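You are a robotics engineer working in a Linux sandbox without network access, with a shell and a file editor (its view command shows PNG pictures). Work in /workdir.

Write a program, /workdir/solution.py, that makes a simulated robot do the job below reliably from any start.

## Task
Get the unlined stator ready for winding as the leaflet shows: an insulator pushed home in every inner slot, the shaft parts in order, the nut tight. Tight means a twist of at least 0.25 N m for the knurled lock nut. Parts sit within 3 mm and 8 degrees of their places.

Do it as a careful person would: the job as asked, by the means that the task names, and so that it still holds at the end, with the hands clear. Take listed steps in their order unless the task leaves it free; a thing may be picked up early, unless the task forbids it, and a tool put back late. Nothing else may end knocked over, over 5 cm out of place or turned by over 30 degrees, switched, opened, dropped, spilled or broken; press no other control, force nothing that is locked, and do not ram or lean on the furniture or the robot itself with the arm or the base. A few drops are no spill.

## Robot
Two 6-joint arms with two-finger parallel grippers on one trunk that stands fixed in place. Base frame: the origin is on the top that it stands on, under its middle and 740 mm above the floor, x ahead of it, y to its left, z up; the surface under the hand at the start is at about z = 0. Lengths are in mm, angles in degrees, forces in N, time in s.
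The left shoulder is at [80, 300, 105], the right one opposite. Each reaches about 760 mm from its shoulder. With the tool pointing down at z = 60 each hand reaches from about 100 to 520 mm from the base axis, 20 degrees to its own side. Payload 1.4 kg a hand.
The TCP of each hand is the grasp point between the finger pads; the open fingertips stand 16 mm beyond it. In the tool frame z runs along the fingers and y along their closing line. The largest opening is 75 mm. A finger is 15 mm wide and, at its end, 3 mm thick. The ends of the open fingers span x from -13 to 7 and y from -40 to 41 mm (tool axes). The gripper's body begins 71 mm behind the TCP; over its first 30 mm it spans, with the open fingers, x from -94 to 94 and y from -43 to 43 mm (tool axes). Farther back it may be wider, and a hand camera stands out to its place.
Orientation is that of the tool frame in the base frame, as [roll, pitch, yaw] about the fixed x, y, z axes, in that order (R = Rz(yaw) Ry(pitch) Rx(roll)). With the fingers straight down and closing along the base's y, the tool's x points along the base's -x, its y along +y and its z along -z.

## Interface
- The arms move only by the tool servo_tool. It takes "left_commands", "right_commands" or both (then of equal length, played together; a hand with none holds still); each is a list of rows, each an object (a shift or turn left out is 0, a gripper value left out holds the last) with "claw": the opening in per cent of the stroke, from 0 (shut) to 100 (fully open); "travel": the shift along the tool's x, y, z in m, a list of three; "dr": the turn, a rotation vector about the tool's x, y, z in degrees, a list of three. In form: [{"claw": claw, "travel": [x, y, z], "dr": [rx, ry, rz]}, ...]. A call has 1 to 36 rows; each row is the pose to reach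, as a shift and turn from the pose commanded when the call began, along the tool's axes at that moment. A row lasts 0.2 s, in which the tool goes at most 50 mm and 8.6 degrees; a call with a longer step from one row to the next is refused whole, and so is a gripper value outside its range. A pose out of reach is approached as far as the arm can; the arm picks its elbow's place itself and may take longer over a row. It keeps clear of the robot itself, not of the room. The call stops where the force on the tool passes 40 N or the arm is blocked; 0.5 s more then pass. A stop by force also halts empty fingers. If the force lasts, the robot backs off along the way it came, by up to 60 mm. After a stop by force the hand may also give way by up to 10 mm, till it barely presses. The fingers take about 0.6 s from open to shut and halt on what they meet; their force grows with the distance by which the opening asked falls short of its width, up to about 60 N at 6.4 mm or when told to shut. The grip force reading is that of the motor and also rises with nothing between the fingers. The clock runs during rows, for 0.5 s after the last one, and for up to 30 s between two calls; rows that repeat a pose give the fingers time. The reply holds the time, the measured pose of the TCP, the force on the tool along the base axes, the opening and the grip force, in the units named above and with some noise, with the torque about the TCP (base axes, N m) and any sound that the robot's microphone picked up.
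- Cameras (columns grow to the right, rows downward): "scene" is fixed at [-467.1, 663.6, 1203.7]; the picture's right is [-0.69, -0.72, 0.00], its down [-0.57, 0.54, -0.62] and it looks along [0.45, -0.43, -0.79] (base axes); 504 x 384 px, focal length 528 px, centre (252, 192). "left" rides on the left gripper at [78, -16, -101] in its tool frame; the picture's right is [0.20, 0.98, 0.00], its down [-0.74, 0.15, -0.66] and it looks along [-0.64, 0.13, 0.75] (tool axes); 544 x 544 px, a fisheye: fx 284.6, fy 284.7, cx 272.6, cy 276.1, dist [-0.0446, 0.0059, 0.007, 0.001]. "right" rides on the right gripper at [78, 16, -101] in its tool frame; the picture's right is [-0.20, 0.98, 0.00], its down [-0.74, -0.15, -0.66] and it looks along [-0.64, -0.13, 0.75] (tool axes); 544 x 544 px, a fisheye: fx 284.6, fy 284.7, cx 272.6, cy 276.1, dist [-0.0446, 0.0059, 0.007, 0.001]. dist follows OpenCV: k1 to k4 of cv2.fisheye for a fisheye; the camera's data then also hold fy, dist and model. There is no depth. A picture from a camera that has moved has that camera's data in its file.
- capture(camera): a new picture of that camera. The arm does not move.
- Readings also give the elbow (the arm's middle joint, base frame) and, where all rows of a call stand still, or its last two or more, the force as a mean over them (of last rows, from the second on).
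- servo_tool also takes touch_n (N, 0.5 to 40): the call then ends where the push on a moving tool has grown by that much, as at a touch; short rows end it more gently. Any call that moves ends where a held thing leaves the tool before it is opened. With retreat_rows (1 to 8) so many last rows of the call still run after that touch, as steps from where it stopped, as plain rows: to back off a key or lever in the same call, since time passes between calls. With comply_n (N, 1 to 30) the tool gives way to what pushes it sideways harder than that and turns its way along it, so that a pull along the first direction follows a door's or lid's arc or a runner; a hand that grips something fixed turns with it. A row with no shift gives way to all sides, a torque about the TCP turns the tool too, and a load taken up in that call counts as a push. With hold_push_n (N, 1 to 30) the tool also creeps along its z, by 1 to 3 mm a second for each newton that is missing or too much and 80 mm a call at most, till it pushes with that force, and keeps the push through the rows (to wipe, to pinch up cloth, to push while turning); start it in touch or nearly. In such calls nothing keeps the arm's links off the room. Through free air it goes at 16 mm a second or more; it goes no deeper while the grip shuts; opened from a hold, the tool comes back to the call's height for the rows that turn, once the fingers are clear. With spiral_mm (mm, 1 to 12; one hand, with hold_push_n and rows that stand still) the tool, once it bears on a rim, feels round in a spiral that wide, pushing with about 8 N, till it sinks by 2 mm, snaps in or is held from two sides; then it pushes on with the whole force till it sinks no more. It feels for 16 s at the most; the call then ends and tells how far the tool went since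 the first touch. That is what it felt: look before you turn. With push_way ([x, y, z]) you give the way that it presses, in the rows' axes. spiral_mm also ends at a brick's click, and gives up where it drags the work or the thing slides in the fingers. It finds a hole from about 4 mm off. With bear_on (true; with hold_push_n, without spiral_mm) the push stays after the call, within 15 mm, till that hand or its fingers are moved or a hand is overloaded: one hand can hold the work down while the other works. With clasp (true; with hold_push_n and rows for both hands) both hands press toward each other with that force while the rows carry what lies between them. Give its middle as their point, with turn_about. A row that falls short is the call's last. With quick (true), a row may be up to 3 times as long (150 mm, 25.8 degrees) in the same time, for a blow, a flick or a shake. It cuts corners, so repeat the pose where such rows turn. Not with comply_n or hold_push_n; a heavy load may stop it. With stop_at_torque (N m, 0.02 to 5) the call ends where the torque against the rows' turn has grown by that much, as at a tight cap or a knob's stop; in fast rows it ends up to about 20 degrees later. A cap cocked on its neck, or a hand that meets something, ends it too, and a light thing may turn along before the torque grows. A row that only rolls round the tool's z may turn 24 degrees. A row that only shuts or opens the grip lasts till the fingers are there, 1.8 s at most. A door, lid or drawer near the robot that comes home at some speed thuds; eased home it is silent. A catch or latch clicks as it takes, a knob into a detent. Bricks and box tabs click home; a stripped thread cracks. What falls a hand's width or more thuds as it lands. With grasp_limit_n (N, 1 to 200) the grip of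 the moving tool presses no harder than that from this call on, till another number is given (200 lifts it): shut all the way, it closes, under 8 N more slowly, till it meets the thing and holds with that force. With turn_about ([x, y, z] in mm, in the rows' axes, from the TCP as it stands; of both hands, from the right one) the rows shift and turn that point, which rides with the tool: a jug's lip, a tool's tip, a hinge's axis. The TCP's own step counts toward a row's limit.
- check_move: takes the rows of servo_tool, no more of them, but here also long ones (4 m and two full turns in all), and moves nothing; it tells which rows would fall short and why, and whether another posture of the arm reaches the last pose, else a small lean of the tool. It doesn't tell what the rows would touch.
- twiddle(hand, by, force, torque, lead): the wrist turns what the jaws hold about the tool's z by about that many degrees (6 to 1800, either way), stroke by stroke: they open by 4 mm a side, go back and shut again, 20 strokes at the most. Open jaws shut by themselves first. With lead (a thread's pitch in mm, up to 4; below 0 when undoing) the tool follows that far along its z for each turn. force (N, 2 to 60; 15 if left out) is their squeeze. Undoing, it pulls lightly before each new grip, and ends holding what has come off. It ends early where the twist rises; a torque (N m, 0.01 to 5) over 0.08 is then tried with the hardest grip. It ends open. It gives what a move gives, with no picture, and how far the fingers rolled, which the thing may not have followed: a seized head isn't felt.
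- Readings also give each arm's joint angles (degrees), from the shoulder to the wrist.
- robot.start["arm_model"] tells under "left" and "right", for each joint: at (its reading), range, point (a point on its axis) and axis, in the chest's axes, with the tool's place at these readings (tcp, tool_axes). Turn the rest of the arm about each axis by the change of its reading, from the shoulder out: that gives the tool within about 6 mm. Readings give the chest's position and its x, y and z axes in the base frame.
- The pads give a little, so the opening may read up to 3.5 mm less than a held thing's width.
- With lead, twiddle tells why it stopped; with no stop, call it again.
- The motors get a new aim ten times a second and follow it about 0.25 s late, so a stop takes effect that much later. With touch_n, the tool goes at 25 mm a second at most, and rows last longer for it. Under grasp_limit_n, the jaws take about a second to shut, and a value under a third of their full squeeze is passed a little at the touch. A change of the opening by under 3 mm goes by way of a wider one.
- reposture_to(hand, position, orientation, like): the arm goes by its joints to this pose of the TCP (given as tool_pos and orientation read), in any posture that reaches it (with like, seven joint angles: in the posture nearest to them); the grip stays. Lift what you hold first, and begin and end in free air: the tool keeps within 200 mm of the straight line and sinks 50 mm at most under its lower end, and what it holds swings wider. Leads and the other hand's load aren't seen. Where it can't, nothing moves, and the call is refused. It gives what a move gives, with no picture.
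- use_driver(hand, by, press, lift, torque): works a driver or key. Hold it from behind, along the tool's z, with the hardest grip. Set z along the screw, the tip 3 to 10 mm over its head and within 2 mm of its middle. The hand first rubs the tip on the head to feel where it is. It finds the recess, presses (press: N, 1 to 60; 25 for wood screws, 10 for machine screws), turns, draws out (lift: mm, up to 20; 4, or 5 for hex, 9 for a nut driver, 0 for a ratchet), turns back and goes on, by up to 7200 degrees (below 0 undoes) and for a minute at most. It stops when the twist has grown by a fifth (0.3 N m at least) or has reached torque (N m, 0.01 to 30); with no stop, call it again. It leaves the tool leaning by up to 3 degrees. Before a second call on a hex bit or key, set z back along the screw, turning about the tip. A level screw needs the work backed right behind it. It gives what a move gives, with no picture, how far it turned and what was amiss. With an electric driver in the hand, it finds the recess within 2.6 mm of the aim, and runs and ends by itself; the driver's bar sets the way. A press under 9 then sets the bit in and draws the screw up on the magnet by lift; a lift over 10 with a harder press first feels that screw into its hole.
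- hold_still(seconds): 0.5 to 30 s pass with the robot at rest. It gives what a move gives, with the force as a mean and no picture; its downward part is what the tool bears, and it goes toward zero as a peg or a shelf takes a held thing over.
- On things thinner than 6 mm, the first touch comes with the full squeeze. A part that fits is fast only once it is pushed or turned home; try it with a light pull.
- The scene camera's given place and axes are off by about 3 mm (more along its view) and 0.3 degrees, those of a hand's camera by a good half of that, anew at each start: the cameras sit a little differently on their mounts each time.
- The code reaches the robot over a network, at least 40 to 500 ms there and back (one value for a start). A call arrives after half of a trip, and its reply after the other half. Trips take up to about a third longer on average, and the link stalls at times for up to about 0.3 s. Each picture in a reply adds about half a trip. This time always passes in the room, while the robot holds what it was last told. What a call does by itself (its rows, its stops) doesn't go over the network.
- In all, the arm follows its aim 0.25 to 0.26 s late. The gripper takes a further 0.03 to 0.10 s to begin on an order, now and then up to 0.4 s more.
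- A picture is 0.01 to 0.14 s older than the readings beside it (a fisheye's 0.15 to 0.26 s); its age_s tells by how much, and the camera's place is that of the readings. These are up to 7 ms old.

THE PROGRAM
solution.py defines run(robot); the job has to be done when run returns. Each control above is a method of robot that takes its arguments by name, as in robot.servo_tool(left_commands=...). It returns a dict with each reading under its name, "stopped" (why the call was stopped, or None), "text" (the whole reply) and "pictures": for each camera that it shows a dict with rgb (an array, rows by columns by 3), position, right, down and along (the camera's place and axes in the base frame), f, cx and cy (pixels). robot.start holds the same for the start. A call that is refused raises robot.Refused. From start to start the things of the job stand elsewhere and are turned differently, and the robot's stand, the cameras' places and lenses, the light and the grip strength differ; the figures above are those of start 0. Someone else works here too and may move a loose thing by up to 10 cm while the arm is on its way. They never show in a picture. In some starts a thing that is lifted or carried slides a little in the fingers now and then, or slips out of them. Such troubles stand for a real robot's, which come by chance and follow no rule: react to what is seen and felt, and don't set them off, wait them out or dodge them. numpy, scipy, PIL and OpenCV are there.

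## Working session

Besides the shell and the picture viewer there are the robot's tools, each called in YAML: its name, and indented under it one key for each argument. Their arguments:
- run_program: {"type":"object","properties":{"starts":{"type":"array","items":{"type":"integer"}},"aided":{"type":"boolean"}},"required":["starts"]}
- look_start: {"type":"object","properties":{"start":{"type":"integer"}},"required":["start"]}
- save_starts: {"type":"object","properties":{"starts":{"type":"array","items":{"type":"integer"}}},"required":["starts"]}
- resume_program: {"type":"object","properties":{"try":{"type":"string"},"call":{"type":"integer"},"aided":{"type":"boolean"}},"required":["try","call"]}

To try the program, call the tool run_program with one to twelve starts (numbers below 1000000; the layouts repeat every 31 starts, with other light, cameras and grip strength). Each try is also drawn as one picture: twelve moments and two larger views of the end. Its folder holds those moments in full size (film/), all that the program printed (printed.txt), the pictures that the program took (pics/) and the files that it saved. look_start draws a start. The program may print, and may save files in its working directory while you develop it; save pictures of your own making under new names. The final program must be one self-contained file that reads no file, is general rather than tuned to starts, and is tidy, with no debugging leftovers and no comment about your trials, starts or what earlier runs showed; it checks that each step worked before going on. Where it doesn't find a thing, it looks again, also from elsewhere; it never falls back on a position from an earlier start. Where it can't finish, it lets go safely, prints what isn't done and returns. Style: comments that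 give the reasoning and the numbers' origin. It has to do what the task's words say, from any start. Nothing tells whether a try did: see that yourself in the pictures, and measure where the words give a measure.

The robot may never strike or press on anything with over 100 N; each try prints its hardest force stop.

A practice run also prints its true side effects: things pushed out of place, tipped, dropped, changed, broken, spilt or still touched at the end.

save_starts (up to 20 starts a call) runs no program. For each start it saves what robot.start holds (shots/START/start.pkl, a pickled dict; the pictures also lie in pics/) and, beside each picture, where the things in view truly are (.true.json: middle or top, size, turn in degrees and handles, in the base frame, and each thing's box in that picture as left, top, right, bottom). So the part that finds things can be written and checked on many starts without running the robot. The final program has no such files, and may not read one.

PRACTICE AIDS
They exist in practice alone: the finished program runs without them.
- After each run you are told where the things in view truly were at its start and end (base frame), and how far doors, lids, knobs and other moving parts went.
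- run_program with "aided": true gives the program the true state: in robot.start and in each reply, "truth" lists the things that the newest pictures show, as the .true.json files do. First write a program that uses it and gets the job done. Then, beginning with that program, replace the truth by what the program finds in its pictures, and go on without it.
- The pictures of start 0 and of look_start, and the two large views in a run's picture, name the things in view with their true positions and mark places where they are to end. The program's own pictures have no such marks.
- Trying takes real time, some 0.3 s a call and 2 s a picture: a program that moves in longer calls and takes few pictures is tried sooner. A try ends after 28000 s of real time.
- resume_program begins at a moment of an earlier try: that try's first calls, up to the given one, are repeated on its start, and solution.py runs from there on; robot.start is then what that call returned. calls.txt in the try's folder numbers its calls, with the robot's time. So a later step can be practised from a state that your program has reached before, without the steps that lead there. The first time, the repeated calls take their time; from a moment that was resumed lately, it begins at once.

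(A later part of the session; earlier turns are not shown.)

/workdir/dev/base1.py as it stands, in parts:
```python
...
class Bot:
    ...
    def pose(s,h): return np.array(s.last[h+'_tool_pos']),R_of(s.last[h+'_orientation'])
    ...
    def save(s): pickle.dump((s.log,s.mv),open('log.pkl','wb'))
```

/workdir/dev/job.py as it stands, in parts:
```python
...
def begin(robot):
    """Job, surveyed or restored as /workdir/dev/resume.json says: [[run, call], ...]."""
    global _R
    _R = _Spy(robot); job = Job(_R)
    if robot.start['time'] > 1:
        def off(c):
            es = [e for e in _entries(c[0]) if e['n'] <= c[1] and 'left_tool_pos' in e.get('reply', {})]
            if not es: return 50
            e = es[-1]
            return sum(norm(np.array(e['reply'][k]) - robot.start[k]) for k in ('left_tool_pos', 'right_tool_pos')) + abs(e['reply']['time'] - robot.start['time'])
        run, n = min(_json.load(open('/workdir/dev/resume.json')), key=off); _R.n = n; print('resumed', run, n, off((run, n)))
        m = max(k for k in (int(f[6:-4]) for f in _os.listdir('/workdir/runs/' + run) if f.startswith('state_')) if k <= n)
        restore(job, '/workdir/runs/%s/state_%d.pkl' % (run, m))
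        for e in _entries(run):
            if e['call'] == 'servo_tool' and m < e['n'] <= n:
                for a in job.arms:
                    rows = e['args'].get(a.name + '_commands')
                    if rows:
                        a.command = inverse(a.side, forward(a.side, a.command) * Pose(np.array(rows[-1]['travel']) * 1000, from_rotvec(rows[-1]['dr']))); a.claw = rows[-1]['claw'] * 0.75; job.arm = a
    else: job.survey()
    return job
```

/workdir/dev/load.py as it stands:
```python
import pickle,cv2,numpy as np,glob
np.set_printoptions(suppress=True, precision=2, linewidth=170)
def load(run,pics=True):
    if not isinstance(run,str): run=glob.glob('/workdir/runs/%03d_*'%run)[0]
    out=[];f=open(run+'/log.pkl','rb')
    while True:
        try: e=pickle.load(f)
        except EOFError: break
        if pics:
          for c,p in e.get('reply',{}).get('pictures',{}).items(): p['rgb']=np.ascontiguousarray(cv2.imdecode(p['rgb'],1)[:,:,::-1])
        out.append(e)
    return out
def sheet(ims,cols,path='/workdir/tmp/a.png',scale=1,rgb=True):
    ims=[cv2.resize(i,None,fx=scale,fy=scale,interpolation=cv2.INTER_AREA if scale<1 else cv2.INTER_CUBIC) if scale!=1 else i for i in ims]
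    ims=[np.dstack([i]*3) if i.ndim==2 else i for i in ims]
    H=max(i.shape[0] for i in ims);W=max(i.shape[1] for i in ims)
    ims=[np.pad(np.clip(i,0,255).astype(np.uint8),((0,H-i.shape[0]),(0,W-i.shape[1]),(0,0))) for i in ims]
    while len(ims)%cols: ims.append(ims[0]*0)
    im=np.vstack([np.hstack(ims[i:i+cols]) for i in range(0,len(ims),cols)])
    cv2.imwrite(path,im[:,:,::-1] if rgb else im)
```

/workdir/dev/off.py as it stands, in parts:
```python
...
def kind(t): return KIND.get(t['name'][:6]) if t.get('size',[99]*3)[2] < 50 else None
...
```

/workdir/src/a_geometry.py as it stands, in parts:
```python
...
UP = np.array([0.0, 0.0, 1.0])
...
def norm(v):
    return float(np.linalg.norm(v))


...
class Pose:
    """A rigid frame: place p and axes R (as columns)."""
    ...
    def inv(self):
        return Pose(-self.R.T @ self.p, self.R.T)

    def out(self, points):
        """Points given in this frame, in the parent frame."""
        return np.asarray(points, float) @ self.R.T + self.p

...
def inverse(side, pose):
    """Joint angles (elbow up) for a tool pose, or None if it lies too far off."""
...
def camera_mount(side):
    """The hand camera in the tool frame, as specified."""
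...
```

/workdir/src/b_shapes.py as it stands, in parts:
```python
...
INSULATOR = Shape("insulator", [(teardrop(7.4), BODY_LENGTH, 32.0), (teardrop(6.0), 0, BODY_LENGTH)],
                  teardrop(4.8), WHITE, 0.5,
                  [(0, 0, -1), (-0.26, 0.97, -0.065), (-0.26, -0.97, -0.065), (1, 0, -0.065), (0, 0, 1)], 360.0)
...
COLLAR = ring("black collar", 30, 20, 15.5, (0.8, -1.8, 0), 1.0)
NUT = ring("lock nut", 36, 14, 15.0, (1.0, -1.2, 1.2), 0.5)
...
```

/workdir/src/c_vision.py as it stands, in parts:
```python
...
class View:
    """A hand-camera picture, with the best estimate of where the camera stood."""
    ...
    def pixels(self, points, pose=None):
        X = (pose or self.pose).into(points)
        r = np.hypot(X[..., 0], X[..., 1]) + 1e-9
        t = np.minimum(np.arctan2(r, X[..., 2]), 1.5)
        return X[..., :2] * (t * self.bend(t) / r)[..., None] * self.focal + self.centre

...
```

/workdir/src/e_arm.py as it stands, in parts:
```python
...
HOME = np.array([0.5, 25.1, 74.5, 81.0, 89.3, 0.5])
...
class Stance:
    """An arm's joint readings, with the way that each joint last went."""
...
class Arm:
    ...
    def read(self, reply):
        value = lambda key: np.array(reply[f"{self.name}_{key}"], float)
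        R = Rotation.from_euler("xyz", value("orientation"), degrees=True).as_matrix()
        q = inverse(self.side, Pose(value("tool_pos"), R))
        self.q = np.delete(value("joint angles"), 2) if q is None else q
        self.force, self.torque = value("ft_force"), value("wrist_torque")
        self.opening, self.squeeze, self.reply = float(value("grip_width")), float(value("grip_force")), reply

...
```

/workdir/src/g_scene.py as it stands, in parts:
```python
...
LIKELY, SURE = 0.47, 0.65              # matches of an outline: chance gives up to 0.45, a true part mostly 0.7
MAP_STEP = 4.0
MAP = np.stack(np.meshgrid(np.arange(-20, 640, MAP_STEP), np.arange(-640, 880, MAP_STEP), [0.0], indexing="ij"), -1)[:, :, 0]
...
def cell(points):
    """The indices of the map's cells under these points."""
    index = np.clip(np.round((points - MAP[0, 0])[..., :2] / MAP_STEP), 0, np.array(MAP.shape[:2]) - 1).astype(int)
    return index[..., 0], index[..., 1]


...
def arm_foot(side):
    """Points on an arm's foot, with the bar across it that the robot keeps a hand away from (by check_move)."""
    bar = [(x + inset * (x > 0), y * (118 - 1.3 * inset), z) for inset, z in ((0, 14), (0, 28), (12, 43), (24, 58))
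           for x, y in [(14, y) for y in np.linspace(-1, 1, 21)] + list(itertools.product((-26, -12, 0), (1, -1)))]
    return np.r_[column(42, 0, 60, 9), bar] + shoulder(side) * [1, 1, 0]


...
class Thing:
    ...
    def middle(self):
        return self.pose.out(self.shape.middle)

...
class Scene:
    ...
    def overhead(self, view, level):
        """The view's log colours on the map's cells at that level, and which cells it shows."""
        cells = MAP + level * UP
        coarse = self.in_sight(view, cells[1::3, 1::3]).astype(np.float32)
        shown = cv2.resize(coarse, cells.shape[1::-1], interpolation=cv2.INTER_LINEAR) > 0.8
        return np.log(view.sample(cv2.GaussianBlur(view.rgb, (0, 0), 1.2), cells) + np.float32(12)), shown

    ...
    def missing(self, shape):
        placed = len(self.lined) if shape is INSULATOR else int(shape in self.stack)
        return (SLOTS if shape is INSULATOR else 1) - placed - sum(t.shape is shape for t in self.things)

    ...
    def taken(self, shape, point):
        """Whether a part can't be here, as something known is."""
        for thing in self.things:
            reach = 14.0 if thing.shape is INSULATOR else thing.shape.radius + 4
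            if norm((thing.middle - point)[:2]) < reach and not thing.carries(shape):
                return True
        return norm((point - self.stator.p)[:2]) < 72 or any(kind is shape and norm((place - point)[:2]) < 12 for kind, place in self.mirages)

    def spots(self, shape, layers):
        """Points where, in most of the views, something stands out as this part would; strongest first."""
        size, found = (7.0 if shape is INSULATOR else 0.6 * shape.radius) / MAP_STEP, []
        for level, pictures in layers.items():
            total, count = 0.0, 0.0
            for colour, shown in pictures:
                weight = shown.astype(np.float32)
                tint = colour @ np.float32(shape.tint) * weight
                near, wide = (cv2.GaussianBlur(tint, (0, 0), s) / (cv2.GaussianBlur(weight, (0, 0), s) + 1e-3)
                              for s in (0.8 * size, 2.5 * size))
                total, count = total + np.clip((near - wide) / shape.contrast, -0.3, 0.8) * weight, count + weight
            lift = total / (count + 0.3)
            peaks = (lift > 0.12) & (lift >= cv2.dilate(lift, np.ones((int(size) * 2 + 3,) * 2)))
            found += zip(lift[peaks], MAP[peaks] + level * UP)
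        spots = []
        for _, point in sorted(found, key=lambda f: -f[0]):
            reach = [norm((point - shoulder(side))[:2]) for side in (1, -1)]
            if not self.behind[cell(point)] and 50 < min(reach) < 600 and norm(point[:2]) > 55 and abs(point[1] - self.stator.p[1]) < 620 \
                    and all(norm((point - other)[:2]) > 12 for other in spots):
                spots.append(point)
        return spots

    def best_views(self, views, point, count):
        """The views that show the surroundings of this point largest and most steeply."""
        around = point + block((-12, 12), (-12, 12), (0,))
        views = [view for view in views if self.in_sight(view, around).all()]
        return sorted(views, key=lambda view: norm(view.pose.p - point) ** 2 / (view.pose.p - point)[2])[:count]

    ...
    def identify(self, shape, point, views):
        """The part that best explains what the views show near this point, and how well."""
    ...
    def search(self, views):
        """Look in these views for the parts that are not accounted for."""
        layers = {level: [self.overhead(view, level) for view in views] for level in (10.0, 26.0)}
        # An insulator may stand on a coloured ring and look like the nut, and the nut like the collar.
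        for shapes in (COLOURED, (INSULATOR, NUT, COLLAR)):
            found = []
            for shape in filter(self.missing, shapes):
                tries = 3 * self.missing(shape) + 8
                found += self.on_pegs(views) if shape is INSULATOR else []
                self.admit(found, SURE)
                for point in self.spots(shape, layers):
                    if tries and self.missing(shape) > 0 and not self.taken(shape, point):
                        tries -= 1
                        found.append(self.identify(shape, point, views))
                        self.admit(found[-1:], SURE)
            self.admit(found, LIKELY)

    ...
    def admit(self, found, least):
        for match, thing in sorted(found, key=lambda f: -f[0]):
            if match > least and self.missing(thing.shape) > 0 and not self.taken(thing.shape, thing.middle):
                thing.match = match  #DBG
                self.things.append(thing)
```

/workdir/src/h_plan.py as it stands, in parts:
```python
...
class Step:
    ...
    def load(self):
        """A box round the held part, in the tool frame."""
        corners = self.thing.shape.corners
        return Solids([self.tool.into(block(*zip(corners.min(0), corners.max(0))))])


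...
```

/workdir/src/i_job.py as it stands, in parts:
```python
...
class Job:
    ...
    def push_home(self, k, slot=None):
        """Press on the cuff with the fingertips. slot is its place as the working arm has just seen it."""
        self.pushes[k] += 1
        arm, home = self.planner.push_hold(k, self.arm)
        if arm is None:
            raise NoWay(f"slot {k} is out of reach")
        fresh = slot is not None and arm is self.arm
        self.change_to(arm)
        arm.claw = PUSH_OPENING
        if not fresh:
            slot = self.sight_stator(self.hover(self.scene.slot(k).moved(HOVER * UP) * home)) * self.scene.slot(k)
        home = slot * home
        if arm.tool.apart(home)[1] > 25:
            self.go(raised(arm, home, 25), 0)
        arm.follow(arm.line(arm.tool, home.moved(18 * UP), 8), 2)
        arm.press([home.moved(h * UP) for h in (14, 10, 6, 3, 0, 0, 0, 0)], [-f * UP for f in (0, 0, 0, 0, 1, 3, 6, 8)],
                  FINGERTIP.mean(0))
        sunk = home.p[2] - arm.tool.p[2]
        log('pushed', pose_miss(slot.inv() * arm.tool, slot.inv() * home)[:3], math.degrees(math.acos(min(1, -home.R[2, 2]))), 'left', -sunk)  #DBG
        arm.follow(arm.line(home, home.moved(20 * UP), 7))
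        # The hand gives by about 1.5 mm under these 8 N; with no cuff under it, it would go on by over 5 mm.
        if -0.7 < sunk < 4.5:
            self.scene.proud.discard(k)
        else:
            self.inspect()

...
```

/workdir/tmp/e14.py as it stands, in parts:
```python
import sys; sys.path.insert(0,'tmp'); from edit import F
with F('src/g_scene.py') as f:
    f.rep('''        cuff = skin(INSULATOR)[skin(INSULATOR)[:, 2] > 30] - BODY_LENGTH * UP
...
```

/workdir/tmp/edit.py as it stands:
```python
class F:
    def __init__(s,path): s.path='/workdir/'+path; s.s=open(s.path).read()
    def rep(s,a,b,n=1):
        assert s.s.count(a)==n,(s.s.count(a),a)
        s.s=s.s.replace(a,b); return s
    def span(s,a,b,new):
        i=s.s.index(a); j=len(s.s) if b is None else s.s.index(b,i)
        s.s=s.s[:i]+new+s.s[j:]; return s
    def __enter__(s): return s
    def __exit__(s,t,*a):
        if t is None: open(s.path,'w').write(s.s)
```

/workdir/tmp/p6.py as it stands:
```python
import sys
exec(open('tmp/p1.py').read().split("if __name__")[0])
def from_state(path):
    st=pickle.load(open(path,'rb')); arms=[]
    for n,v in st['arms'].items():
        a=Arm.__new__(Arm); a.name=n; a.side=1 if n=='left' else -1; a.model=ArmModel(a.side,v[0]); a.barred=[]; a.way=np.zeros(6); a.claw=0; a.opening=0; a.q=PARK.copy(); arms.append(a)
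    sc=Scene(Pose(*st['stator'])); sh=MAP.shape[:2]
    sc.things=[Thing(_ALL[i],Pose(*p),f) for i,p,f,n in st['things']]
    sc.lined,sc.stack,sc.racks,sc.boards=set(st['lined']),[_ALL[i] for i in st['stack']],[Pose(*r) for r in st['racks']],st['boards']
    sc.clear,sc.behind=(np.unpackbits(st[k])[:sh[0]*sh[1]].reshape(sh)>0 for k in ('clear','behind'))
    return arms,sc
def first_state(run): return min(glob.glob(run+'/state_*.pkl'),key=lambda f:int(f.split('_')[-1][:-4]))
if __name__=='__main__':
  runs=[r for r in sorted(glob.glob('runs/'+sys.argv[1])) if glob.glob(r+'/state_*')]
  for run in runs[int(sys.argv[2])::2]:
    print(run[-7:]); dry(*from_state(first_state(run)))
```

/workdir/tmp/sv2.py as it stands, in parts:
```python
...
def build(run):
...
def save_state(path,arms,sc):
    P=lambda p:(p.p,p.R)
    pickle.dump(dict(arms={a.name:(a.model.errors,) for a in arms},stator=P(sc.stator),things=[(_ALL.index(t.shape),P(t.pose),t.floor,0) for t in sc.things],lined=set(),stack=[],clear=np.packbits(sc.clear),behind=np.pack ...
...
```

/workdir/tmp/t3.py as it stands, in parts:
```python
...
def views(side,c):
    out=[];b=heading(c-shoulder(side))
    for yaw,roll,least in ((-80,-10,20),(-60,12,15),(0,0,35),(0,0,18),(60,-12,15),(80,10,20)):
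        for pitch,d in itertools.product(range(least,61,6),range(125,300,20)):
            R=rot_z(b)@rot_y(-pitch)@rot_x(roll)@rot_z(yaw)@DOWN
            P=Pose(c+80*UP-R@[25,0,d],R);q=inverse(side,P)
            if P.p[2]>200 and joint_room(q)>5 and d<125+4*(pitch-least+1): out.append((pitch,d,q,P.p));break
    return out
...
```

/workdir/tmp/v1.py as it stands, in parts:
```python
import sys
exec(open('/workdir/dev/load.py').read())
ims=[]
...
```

```bash
cd /workdir && export OMP_NUM_THREADS=1 && cat > tmp/rs.py <<'E'
import sys
exec(open('tmp/p6.py').read().split("if __name__=='__main__':\n  runs")[0])
def log(*a): pass
def views_of(run,arms,lo,hi):
    by={a.name:a for a in arms}; views=[]; last={}
    for e in load(run):
        if e['n']>hi: break
        if e['call']=='capture':
            n=e['args']['camera']
            if n not in by: continue
            a=by[n]; p=e['reply']['pictures'][n]
            u,_,v=np.linalg.svd(np.array([p[k] for k in ('right','down','along')]).T)
            q=inverse(a.side,Pose(p['position'],u@v)*camera_mount(a.side).inv())
            d=q-last.get(n,HOME); last[n]=q
            if e['n']>=lo: views.append(View(p,a,Stance(a.side,q,np.sign(d)*(abs(d)>1.5)))); views[-1].n=e['n']
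    return views
def debug_search(sc,views,truth):
    layers={level:[sc.overhead(v,level) for v in views] for level in (10.,26.)}
    sp=[p for p in sc.spots(INSULATOR,layers) if not sc.taken(INSULATOR,p)]
    print('rank',[i for i,p in enumerate(sp) if norm((p-truth)[:2])<16],'of',len(sp),'behind',sc.behind[cell(np.array(truth))], 'taken',sc.taken(INSULATOR,np.array(truth)))
    for p in sp[:14]:
        m,t=sc.identify(INSULATOR,p,views); print('  ',p,round(float(m),2),t and t.middle.round(),t and round(t.pose.R[2,2],1))
    m,t=sc.identify(INSULATOR,np.array(truth),views); print('true',m,t and t.middle.round(),t and t.pose.R[2,2])
if __name__=='__main__':
    arms,sc=from_state('runs/030_start64/state_438.pkl'); views=views_of('runs/030_start64',arms,459,467)
    sc.things=[t for t in sc.things if t.shape is not INSULATOR]
    debug_search(sc,views,[359.,236,16]); print(sc.boards[sc.boards[:,2]==0][::3,:2].tolist())
    arms,sc=from_state(first_state('runs/030_start74')); views=views_of('runs/030_start74',arms,0,120)
    print([t.middle.round().tolist() for t in sc.things if t.shape is INSULATOR])
    sc.things=[t for t in sc.things if t.middle[0]<450]
    debug_search(sc,views,[288.,-392,16]); print(sc.boards[sc.boards[:,2]==0][::3,:2].tolist(), [r.p for r in sc.racks])
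E
python3 tmp/rs.py
```

```text
rank [16] of 44 behind False taken False
   [364.  32.  10.] 0.16 [363.  36.  18.] 0.1
   [356.  20.  10.] 0.17 [363.  36.  18.] 0.1
   [144.   0.  10.] 0.0 None None
   [152.  24.  26.] 0.0 None None
   [436. 128.  26.] 0.4 [460. 109.   6.] 0.1
   [356.  52.  26.] 0.17 [363.  36.  18.] 0.1
   [444.  80.  26.] 0.0 None None
   [176. 368.  10.] 0.0 None None
   [440.  92.  26.] 0.0 None None
   [428. 192.  26.] 0.47 [446. 187.   6.] 0.1
   [372.  52.  26.] 0.0 None None
   [184. 348.  26.] 0.0 None None
   [320.  56.  26.] 0.27 [318.  37.   6.] 0.1
   [240.  88.  10.] 0.22 [233. 103.  23.] 0.1
true 0.8036392644135738 [360. 236.  16.] 1.0
[[508.0, -220.0], [500.0, -196.0], [500.0, -172.0], [500.0, -148.0], [500.0, -124.0], [484.0, -100.0], [480.0, -76.0], [476.0, -52.0], [472.0, -28.0], [468.0, -4.0], [460.0, 20.0], [460.0, 44.0], [452.0, 68.0], [452.0, 92.0], [444.0, 116.0], [440.0, 140.0], [440.0, 164.0], [440.0, 188.0], [440.0, 212.0], [480.0, 236.0], [352.0, 520.0], [352.0, 544.0], [352.0, 568.0], [352.0, 592.0], [352.0, 616.0], [352.0, 640.0], [352.0, 664.0], [352.0, 688.0], [352.0, 712.0], [352.0, 736.0], [352.0, 760.0], [352.0, 784.0], [352.0, 808.0], [352.0, 832.0], [352.0, 856.0]]
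[[234.0, -338.0, 28.0], [235.0, -372.0, 28.0], [233.0, -303.0, 28.0], [303.0, -238.0, 6.0], [274.0, 175.0, 16.0], [390.0, 133.0, 16.0], [137.0, 237.0, 16.0], [150.0, -148.0, 16.0], [157.0, -55.0, 16.0], [381.0, 46.0, 16.0], [415.0, 91.0, 16.0], [313.0, 204.0, 16.0], [301.0, -473.0, 16.0], [470.0, -23.0, 11.0]]
rank [] of 111 behind False taken False
   [372. -44.  10.] 0.24 [362. -47.  23.] 0.1
   [ 504. -224.   26.] 0.49 [ 513. -210.    6.] 0.1
   [464. -32.  26.] 0.49 [472. -22.  11.] 0.1
   [452.  24.  26.] 0.44 [461.  22.  11.] 0.1
   [ 360. -100.   26.] 0.0 None None
   [592. 144.  26.] 0.24 [616. 125.   6.] 0.1
   [ 48. 448.  10.] 0.27 [ 45. 457.   6.] 0.1
   [236. 444.  10.] 0.0 None None
   [220. 448.  10.] 0.0 None None
   [-12. 304.  10.] 0.38 [-11. 309.  11.] 0.1
   [380. -80.  10.] 0.34 [360. -60.  28.] 1.0
   [336. 448.  10.] 0.3 [348. 444.  11.] 0.1
   [  4. 312.  26.] 0.38 [-11. 309.  11.] 0.1
   [ 80. 200.  26.] 0.0 None None
true 0.8004479233718516 [ 288. -393.   16.] 1.0
[[532.0, -316.0], [520.0, -292.0], [516.0, -268.0], [516.0, -244.0], [516.0, -220.0], [496.0, -196.0], [492.0, -172.0], [488.0, -148.0], [484.0, -124.0], [480.0, -100.0], [476.0, -76.0], [468.0, -52.0], [464.0, -28.0], [460.0, -4.0], [456.0, 20.0], [448.0, 44.0], [448.0, 68.0], [448.0, 92.0], [448.0, 116.0], [484.0, 140.0], [352.0, 416.0], [352.0, 440.0], [352.0, 464.0], [352.0, 488.0], [352.0, 512.0], [352.0, 536.0], [352.0, 560.0], [352.0, 584.0], [352.0, 608.0], [352.0, 632.0], [352.0, 656.0], [352.0, 680.0], [352.0, 704.0], [352.0, 728.0], [352.0, 752.0], [352.0, 776.0], [352.0, 800.0], [352.0, 824.0], [352.0, 848.0], [352.0, 872.0]] [array([230., 122.,   0.]), array([ 232.86, -334.02,    0.  ])]
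```

```bash
cd /workdir && export OMP_NUM_THREADS=1 && grep -n "def whiteness" -A12 src/c_vision.py; cat > tmp/rs2.py <<'E'
exec(open('tmp/rs.py').read().split("if __name__=='__main__':\n    arms")[0])
from PIL import Image
arms,sc=from_state(first_state('runs/030_start74')); views=views_of('runs/030_start74',arms,0,120)
pt=np.array([288.,-392,16]); row=[]
for v in sc.best_views(views,pt,6):
    uv=v.pixels(pt); im=cv2.getRectSubPix(v.rgb,(120,120),tuple(map(float,uv))); row.append(cv2.resize(im,(240,240),interpolation=cv2.INTER_CUBIC))
shape=INSULATOR; size=7/MAP_STEP; maps=[]
for level in (10.,26.):
    total,count=0.,0.
    for colour,shown in [sc.overhead(v,level) for v in views]:
        weight=shown.astype(np.float32); tint=colour@np.float32(shape.tint)*weight
        near,wide=(cv2.GaussianBlur(tint,(0,0),s)/(cv2.GaussianBlur(weight,(0,0),s)+1e-3) for s in (0.8*size,2.5*size))
        total,count=total+np.clip((near-wide)/shape.contrast,-0.3,0.8)*weight,count+weight
    lift=total/(count+0.3); i,j=cell(pt); print(level,lift[i-3:i+4,j-3:j+4].round(2).max(),count[i,j])
    maps.append(cv2.resize(np.clip(lift*600+60,0,255).astype(np.uint8)[::-1,::-1],(1440,625),interpolation=cv2.INTER_NEAREST))
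Image.fromarray(np.vstack([np.hstack(row),np.dstack([maps[1]]*3)])).save('tmp/a.png')
E
python3 tmp/rs2.py
```

```text
55:    def whiteness(self):
56-        """Log of the weakest colour: high only on white things, and free of the exposure."""
57-        return np.log(self.rgb.min(2).astype(np.float32) + 20)
58-
59-
60-def grid(half, step):
61-    a = np.arange(-round(half / step), round(half / step) + 1) * step
62-    x, y = np.meshgrid(a, a)
63-    return np.stack([x, y, 0 * x], -1)
64-
65-
66-def summit(score):
67-    """The best score and its offset in cells from the middle; no offset if it is on the border."""
10.0 0.09 13.0
26.0 0.32 13.0
```

View /workdir/tmp/a.png

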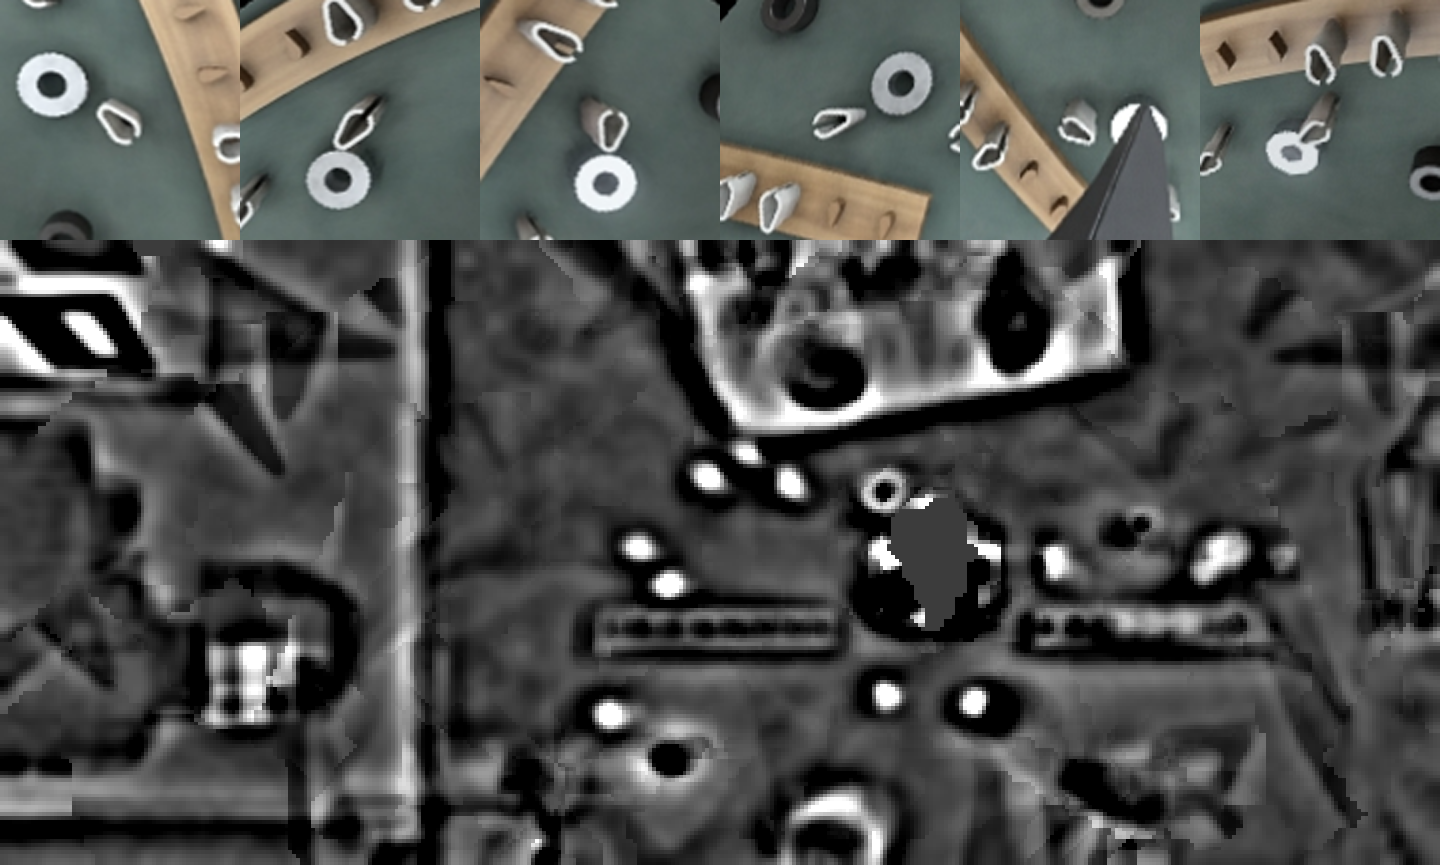

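```bash
cd /workdir && export OMP_NUM_THREADS=1 && python3 - <<'E'
import sys
sys.path.insert(0,'tmp')
from edit import F
with F('src/g_scene.py') as f:
    f.rep('''        return norm((point - self.stator.p)[:2]) < 72 or any(kind is shape and norm((place - point)[:2]) < 12 for kind, place in self.mirages)
''','''        return norm((point - self.stator.p)[:2]) < 72 or self.behind[cell(point + [12, 0, 0])] \\
            or any(kind is shape and norm((place - point)[:2]) < 12 for kind, place in self.mirages)
''')
    f.span('''        """Points where, in most of the views, something stands out as this part would; strongest first."""''','''        size, found =''','''        """Points where, in most of the views, something stands out as this part would.

        The peaks come first, and then their flanks, as a part may run together with a brighter one beside it.
        """
''')
    f.rep('''            peaks = (lift > 0.12) & (lift >= cv2.dilate(lift, np.ones((int(size) * 2 + 3,) * 2)))
            found += zip(lift[peaks], MAP[peaks] + level * UP)
''','''            peaks, raised = lift >= cv2.dilate(lift, np.ones((int(size) * 2 + 3,) * 2)), lift > 0.1
            found += zip((lift * (1 + 2 * peaks))[raised], MAP[raised] + level * UP)
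''')
    f.rep('''            if not self.behind[cell(point)] and 50 < min(reach) < 600 and norm(point[:2]) > 55 and abs(point[1] - self.stator.p[1]) < 620 \\
                    and all(norm((point - other)[:2]) > 12 for other in spots):
                spots.append(point)
        return spots
''','''            if 50 < min(reach) < 600 and norm(point[:2]) > 55 and abs(point[1] - self.stator.p[1]) < 620 \\
                    and all(norm((point - other)[:2]) > 12 for other in spots) and not self.taken(shape, point):
                spots.append(point)
                yield point
''')
    f.rep('''                tries = 3 * self.missing(shape) + 8
''','')
    f.rep('''                for point in self.spots(shape, layers):
                    if tries and self.missing(shape) > 0 and not self.taken(shape, point):
                        tries -= 1
                        found.append(self.identify(shape, point, views))
                        self.admit(found[-1:], SURE)
''','''                for point in itertools.islice(self.spots(shape, layers), 140 if shape is INSULATOR else 40):
                    if self.missing(shape) <= 0:
                        break
                    found.append(self.identify(shape, point, views))
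                    self.admit(found[-1:], SURE)
''')
E
grep -n "def spots" -A26 src/g_scene.py | cut -c1-150
cat > tmp/ph2.py <<'E'
exec(open('tmp/sv2.py').read().split("if __name__=='__main__':\n  for run in sorted(glob.glob('runs/'+sys.argv[1]))[int(sys.argv[2])::2]:\n    t0=time.time(); arms,sc,views,truth=build")[0])
for run in sys.argv[1:]:
    t0=time.time(); arms,sc,views,truth=build('runs/'+run); t1=time.time(); truth=[t for t in truth if kind(t)]; out=[]
    for th in sc.things:
        c=[t for t in truth if kind(t) is th.shape]; t=min(c,key=lambda t:norm(t['centre']-th.middle),default=None)
        d=None if t is None else (th.middle-t['centre'])
        if d is not None and (norm(d[:2])>3.5 or abs(d[2])>1.6): out.append((th.shape.name[:5],th.middle.round().tolist(),round(float(th.match),2),d.round().tolist()))
    save_state('tmp/st_%s.pkl'%run.split('start')[1],arms,sc)
    layers={level:[sc.overhead(v,level) for v in views] for level in (10.,26.)}; res=[]
    for shape,n in ((INSULATOR,140),(NUT,40),(COLLAR,40)):
        f=[sc.identify(shape,p,views) for p in itertools.islice(sc.spots(shape,layers),n)]
        g=sorted([(round(float(m),2),t.middle.round().tolist()) for m,t in f if t is not None and m>0.44 and not sc.taken(shape,t.middle)],reverse=True)
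        res.append((shape.name[:5],len(f),g[:3]))
    print(run,'%.0fs %.0fs'%(t1-t0,time.time()-t1),[(s.name,sc.missing(s)) for s in _ALL if sc.missing(s)],'min %.2f'%min(t.match for t in sc.things),out,res,flush=True)
E
(nohup python3 tmp/ph2.py 030_start74 030_start64 029_start56 027_start53 030_start71 030_start72 030_start83 030_start79 > tmp/o0.txt 2>&1 &)
cat > tmp/cm.py <<'E'
import sys
exec(open('dev/load.py').read())
for run,lo,hi in (('030_start90',513,563),('030_start78',398,575)):
    for e in load('/workdir/runs/'+run,False):
        if lo<=e['n']<=hi and 'reply' in e:
            t=e['reply'].get('text','')
            if e['call']=='check_move' and ('short' in t or 'meet' in t) and 'no row' not in t.lower(): print(run[-2:],e['n'],len(list(e['args'].values())[0]),t[:420].replace('\n',' | '))
            elif e['call']=='servo_tool' and 'out of reach' in t: print(run[-2:],e['n'],'SERVO',[l for l in t.split('\n') if 'reach' in l])
E
python3 tmp/cm.py | cut -c1-460 | head -40
```

```text
311:    def spots(self, shape, layers):
312-        """Points where, in most of the views, something stands out as this part would.
313-
314-        The peaks come first, and then their flanks, as a part may run together with a brighter one beside it.
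315-        """
316-        size, found = (7.0 if shape is INSULATOR else 0.6 * shape.radius) / MAP_STEP, []
317-        for level, pictures in layers.items():
318-            total, count = 0.0, 0.0
319-            for colour, shown in pictures:
320-                weight = shown.astype(np.float32)
321-                tint = colour @ np.float32(shape.tint) * weight
322-                near, wide = (cv2.GaussianBlur(tint, (0, 0), s) / (cv2.GaussianBlur(weight, (0, 0), s) + 1e-3)
323-                              for s in (0.8 * size, 2.5 * size))
324-                total, count = total + np.clip((near - wide) / shape.contrast, -0.3, 0.8) * weight, count + weight
325-            lift = total / (count + 0.3)
326-            peaks, raised = lift >= cv2.dilate(lift, np.ones((int(size) * 2 + 3,) * 2)), lift > 0.1
327-            found += zip((lift * (1 + 2 * peaks))[raised], MAP[raised] + level * UP)
328-        spots = []
329-        for _, point in sorted(found, key=lambda f: -f[0]):
330-            reach = [norm((point - shoulder(side))[:2]) for side in (1, -1)]
331-            if 50 < min(reach) < 600 and norm(point[:2]) > 55 and abs(point[1] - self.stator.p[1]) < 620 \
332-                    and all(norm((point - other)[:2]) > 12 for other in spots) and not self.taken(shape, point):
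333-                spots.append(point)
334-                yield point
335-
336-    def best_views(self, views, point, count):
337-        """The views that show the surroundings of this point largest and most steeply."""
90 514 27 right hand would fall short: row 26 (row 26: joint 4 at its end (1 is at the shoulder); short by 14.0 mm and 277.0 degrees; another posture of the arm reaches the last pose)
90 516 36 left hand would fall short: row 27 (row 27: joint 4 at its end (1 is at the shoulder); short by 17.0 mm and 345.0 degrees; another posture of the arm reaches the last pose)
90 521 11 left hand would fall short: row 3, 4, 5, 6, 7, 8, 9, 10, 11 (row 3: the arm would meet the robot's body; short by 7.0 mm and 2.0 degrees; no clear posture reaches the last pose from here)
90 526 11 left hand would fall short: row 2, 3, 4, 5, 6, 7, 8, 9, 10, 11 (row 2: the arm would meet the robot's body; short by 11.0 mm and 1.0 degrees; no clear posture reaches the last pose from here)
90 528 22 left hand would fall short: row 20, 21, 22 (row 20: the arm would meet the robot's body; short by 10.0 mm and 0.0 degrees; no clear posture reaches the last pose from here; it does with the tool turned by [20.0, 22.0, 1.0] degrees about the base axes)
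90 530 14 left hand would fall short: row 12, 13, 14 (row 12: the arm would meet the robot's body; short by 12.0 mm and 0.0 degrees; no clear posture reaches the last pose from here; it does with the tool turned by [20.0, 22.0, -1.0] degrees about the base axes)
90 532 11 left hand would fall short: row 9, 10, 11 (row 9: the arm would meet the robot's body; short by 9.0 mm and 0.0 degrees; no clear posture reaches the last pose from here; it does with the tool turned by [10.0, 11.0, 2.0] degrees about the base axes)
90 536 9 left hand would fall short: row 4, 5, 6, 7, 8, 9 (row 4: the arm would meet the robot's body; short by 3.0 mm and 2.0 degrees; no clear posture reaches the last pose from here; it does with the tool turned by [12.0, 9.0, 3.0] degrees about the base axes)
90 541 11 left hand would fall short: row 2, 3, 4, 5, 6, 7, 8, 9, 10, 11 (row 2: the arm would meet the robot's body; short by 12.0 mm and 0.0 degrees; no clear posture reaches the last pose from here)
90 546 11 left hand would fall short: row 8, 9, 10, 11 (row 8: the arm would meet the robot's body; short by 6.0 mm and 0.0 degrees; no clear posture reaches the last pose from here)
90 549 SERVO ["left hand out of reach, approached as far as the arm can: row 17 (row 17: the arm would meet the robot's body; short by 4.0 mm and 0.0 degrees)"]
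90 551 12 left hand would fall short: row 10, 11, 12 (row 10: the arm would meet the robot's body; short by 10.0 mm and 0.0 degrees; no clear posture reaches the last pose from here; it does with the tool turned by [24.0, 17.0, 5.0] degrees about the base axes)
90 554 SERVO ["left hand out of reach, approached as far as the arm can: row 4 (row 4: the arm would meet the robot's body; short by 3.0 mm and 0.0 degrees)"]
90 557 SERVO ["left hand out of reach, approached as far as the arm can: row 1 (row 1: the arm would meet the robot's body; short by 4.0 mm and 0.0 degrees)"]
90 559 13 left hand would fall short: row 9, 10, 11, 12, 13 (row 9: the arm would meet the robot's body; short by 13.0 mm and 7.0 degrees; no clear posture reaches the last pose from here; it does with the tool turned by [4.0, 28.0, 9.0] degrees about the base axes)
90 561 23 left hand would fall short: row 21, 22, 23 (row 21: the arm would meet the robot's body; short by 12.0 mm and 0.0 degrees; no clear posture reaches the last pose from here; it does with the tool turned by [-17.0, 25.0, -2.0] degrees about the base axes)
90 563 9 left hand would fall short: row 7, 8, 9 (row 7: the arm would meet the robot's body; short by 15.0 mm and 1.0 degrees; no clear posture reaches the last pose from here; it does with the tool turned by [20.0, 22.0, -3.0] degrees about the base axes)
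78 402 10 right hand would fall short: row 2, 5, 6, 7, 8, 9, 10 (row 2: the arm would meet the robot's body; short by 4.0 mm and 0.0 degrees; no clear posture reaches the last pose from here)
78 452 36 right hand would fall short: row 34, 35, 36 (row 34: joint 4 at its end (1 is at the shoulder); short by 15.0 mm and 314.0 degrees; another posture of the arm reaches the last pose)
78 473 11 right hand would fall short: row 5, 6, 7, 8, 9, 10, 11 (row 5: the arm would meet the robot's body; short by 10.0 mm and 2.0 degrees; no clear posture reaches the last pose from here)
78 524 10 right hand would fall short: row 2, 3, 4, 5, 6, 7, 8, 9, 10 (row 2: the arm would meet the robot's body; short by 8.0 mm and 1.0 degrees; no clear posture reaches the last pose from here)
78 529 11 right hand would fall short: row 8, 9, 10, 11 (row 8: the arm would meet the robot's body; short by 5.0 mm and 0.0 degrees; no clear posture reaches the last pose from here)
78 534 10 right hand would fall short: row 5, 6, 7, 8, 9, 10 (row 5: the arm would meet the robot's body; short by 6.0 mm and 1.0 degrees; no clear posture reaches the last pose from here)
78 539 10 right hand would fall short: row 2, 3, 4, 5, 6, 7, 8, 9, 10 (row 2: the arm would meet the robot's body; short by 11.0 mm and 1.0 degrees; no clear posture reaches the last pose from here)
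78 544 10 right hand would fall short: row 2, 3, 4, 5, 6, 7, 8, 9, 10 (row 2: the arm would meet the robot's body; short by 8.0 mm and 0.0 degrees; another posture of the arm reaches the last pose)
78 549 10 right hand would fall short: row 1, 2, 3, 4, 5, 6, 7, 8, 9, 10 (row 1: the arm would meet the robot's body; short by 7.0 mm and 1.0 degrees; another posture of the arm reaches the last pose)
78 554 10 right hand would fall short: row 1, 2, 3, 4, 5, 6, 7, 8, 9, 10 (row 1: the arm would meet the robot's body; short by 9.0 mm and 1.0 degrees; no clear posture reaches the last pose from here)
78 559 11 right hand would fall short: row 3, 4, 7, 8, 9, 10, 11 (row 3: the arm would meet the robot's body; short by 5.0 mm and 1.0 degrees; another posture of the arm reaches the last pose)
78 564 11 right hand would fall short: row 9, 10, 11 (row 9: the arm would meet the robot's body; short by 7.0 mm and 0.0 degrees; no clear posture reaches the last pose from here; it does with the tool turned by [6.0, -14.0, 0.0] degrees about the base axes)
78 572 SERVO ["right hand out of reach, approached as far as the arm can: row 1 (row 1: the arm would meet the robot's body; short by 8.0 mm and 1.0 degrees)"]
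```

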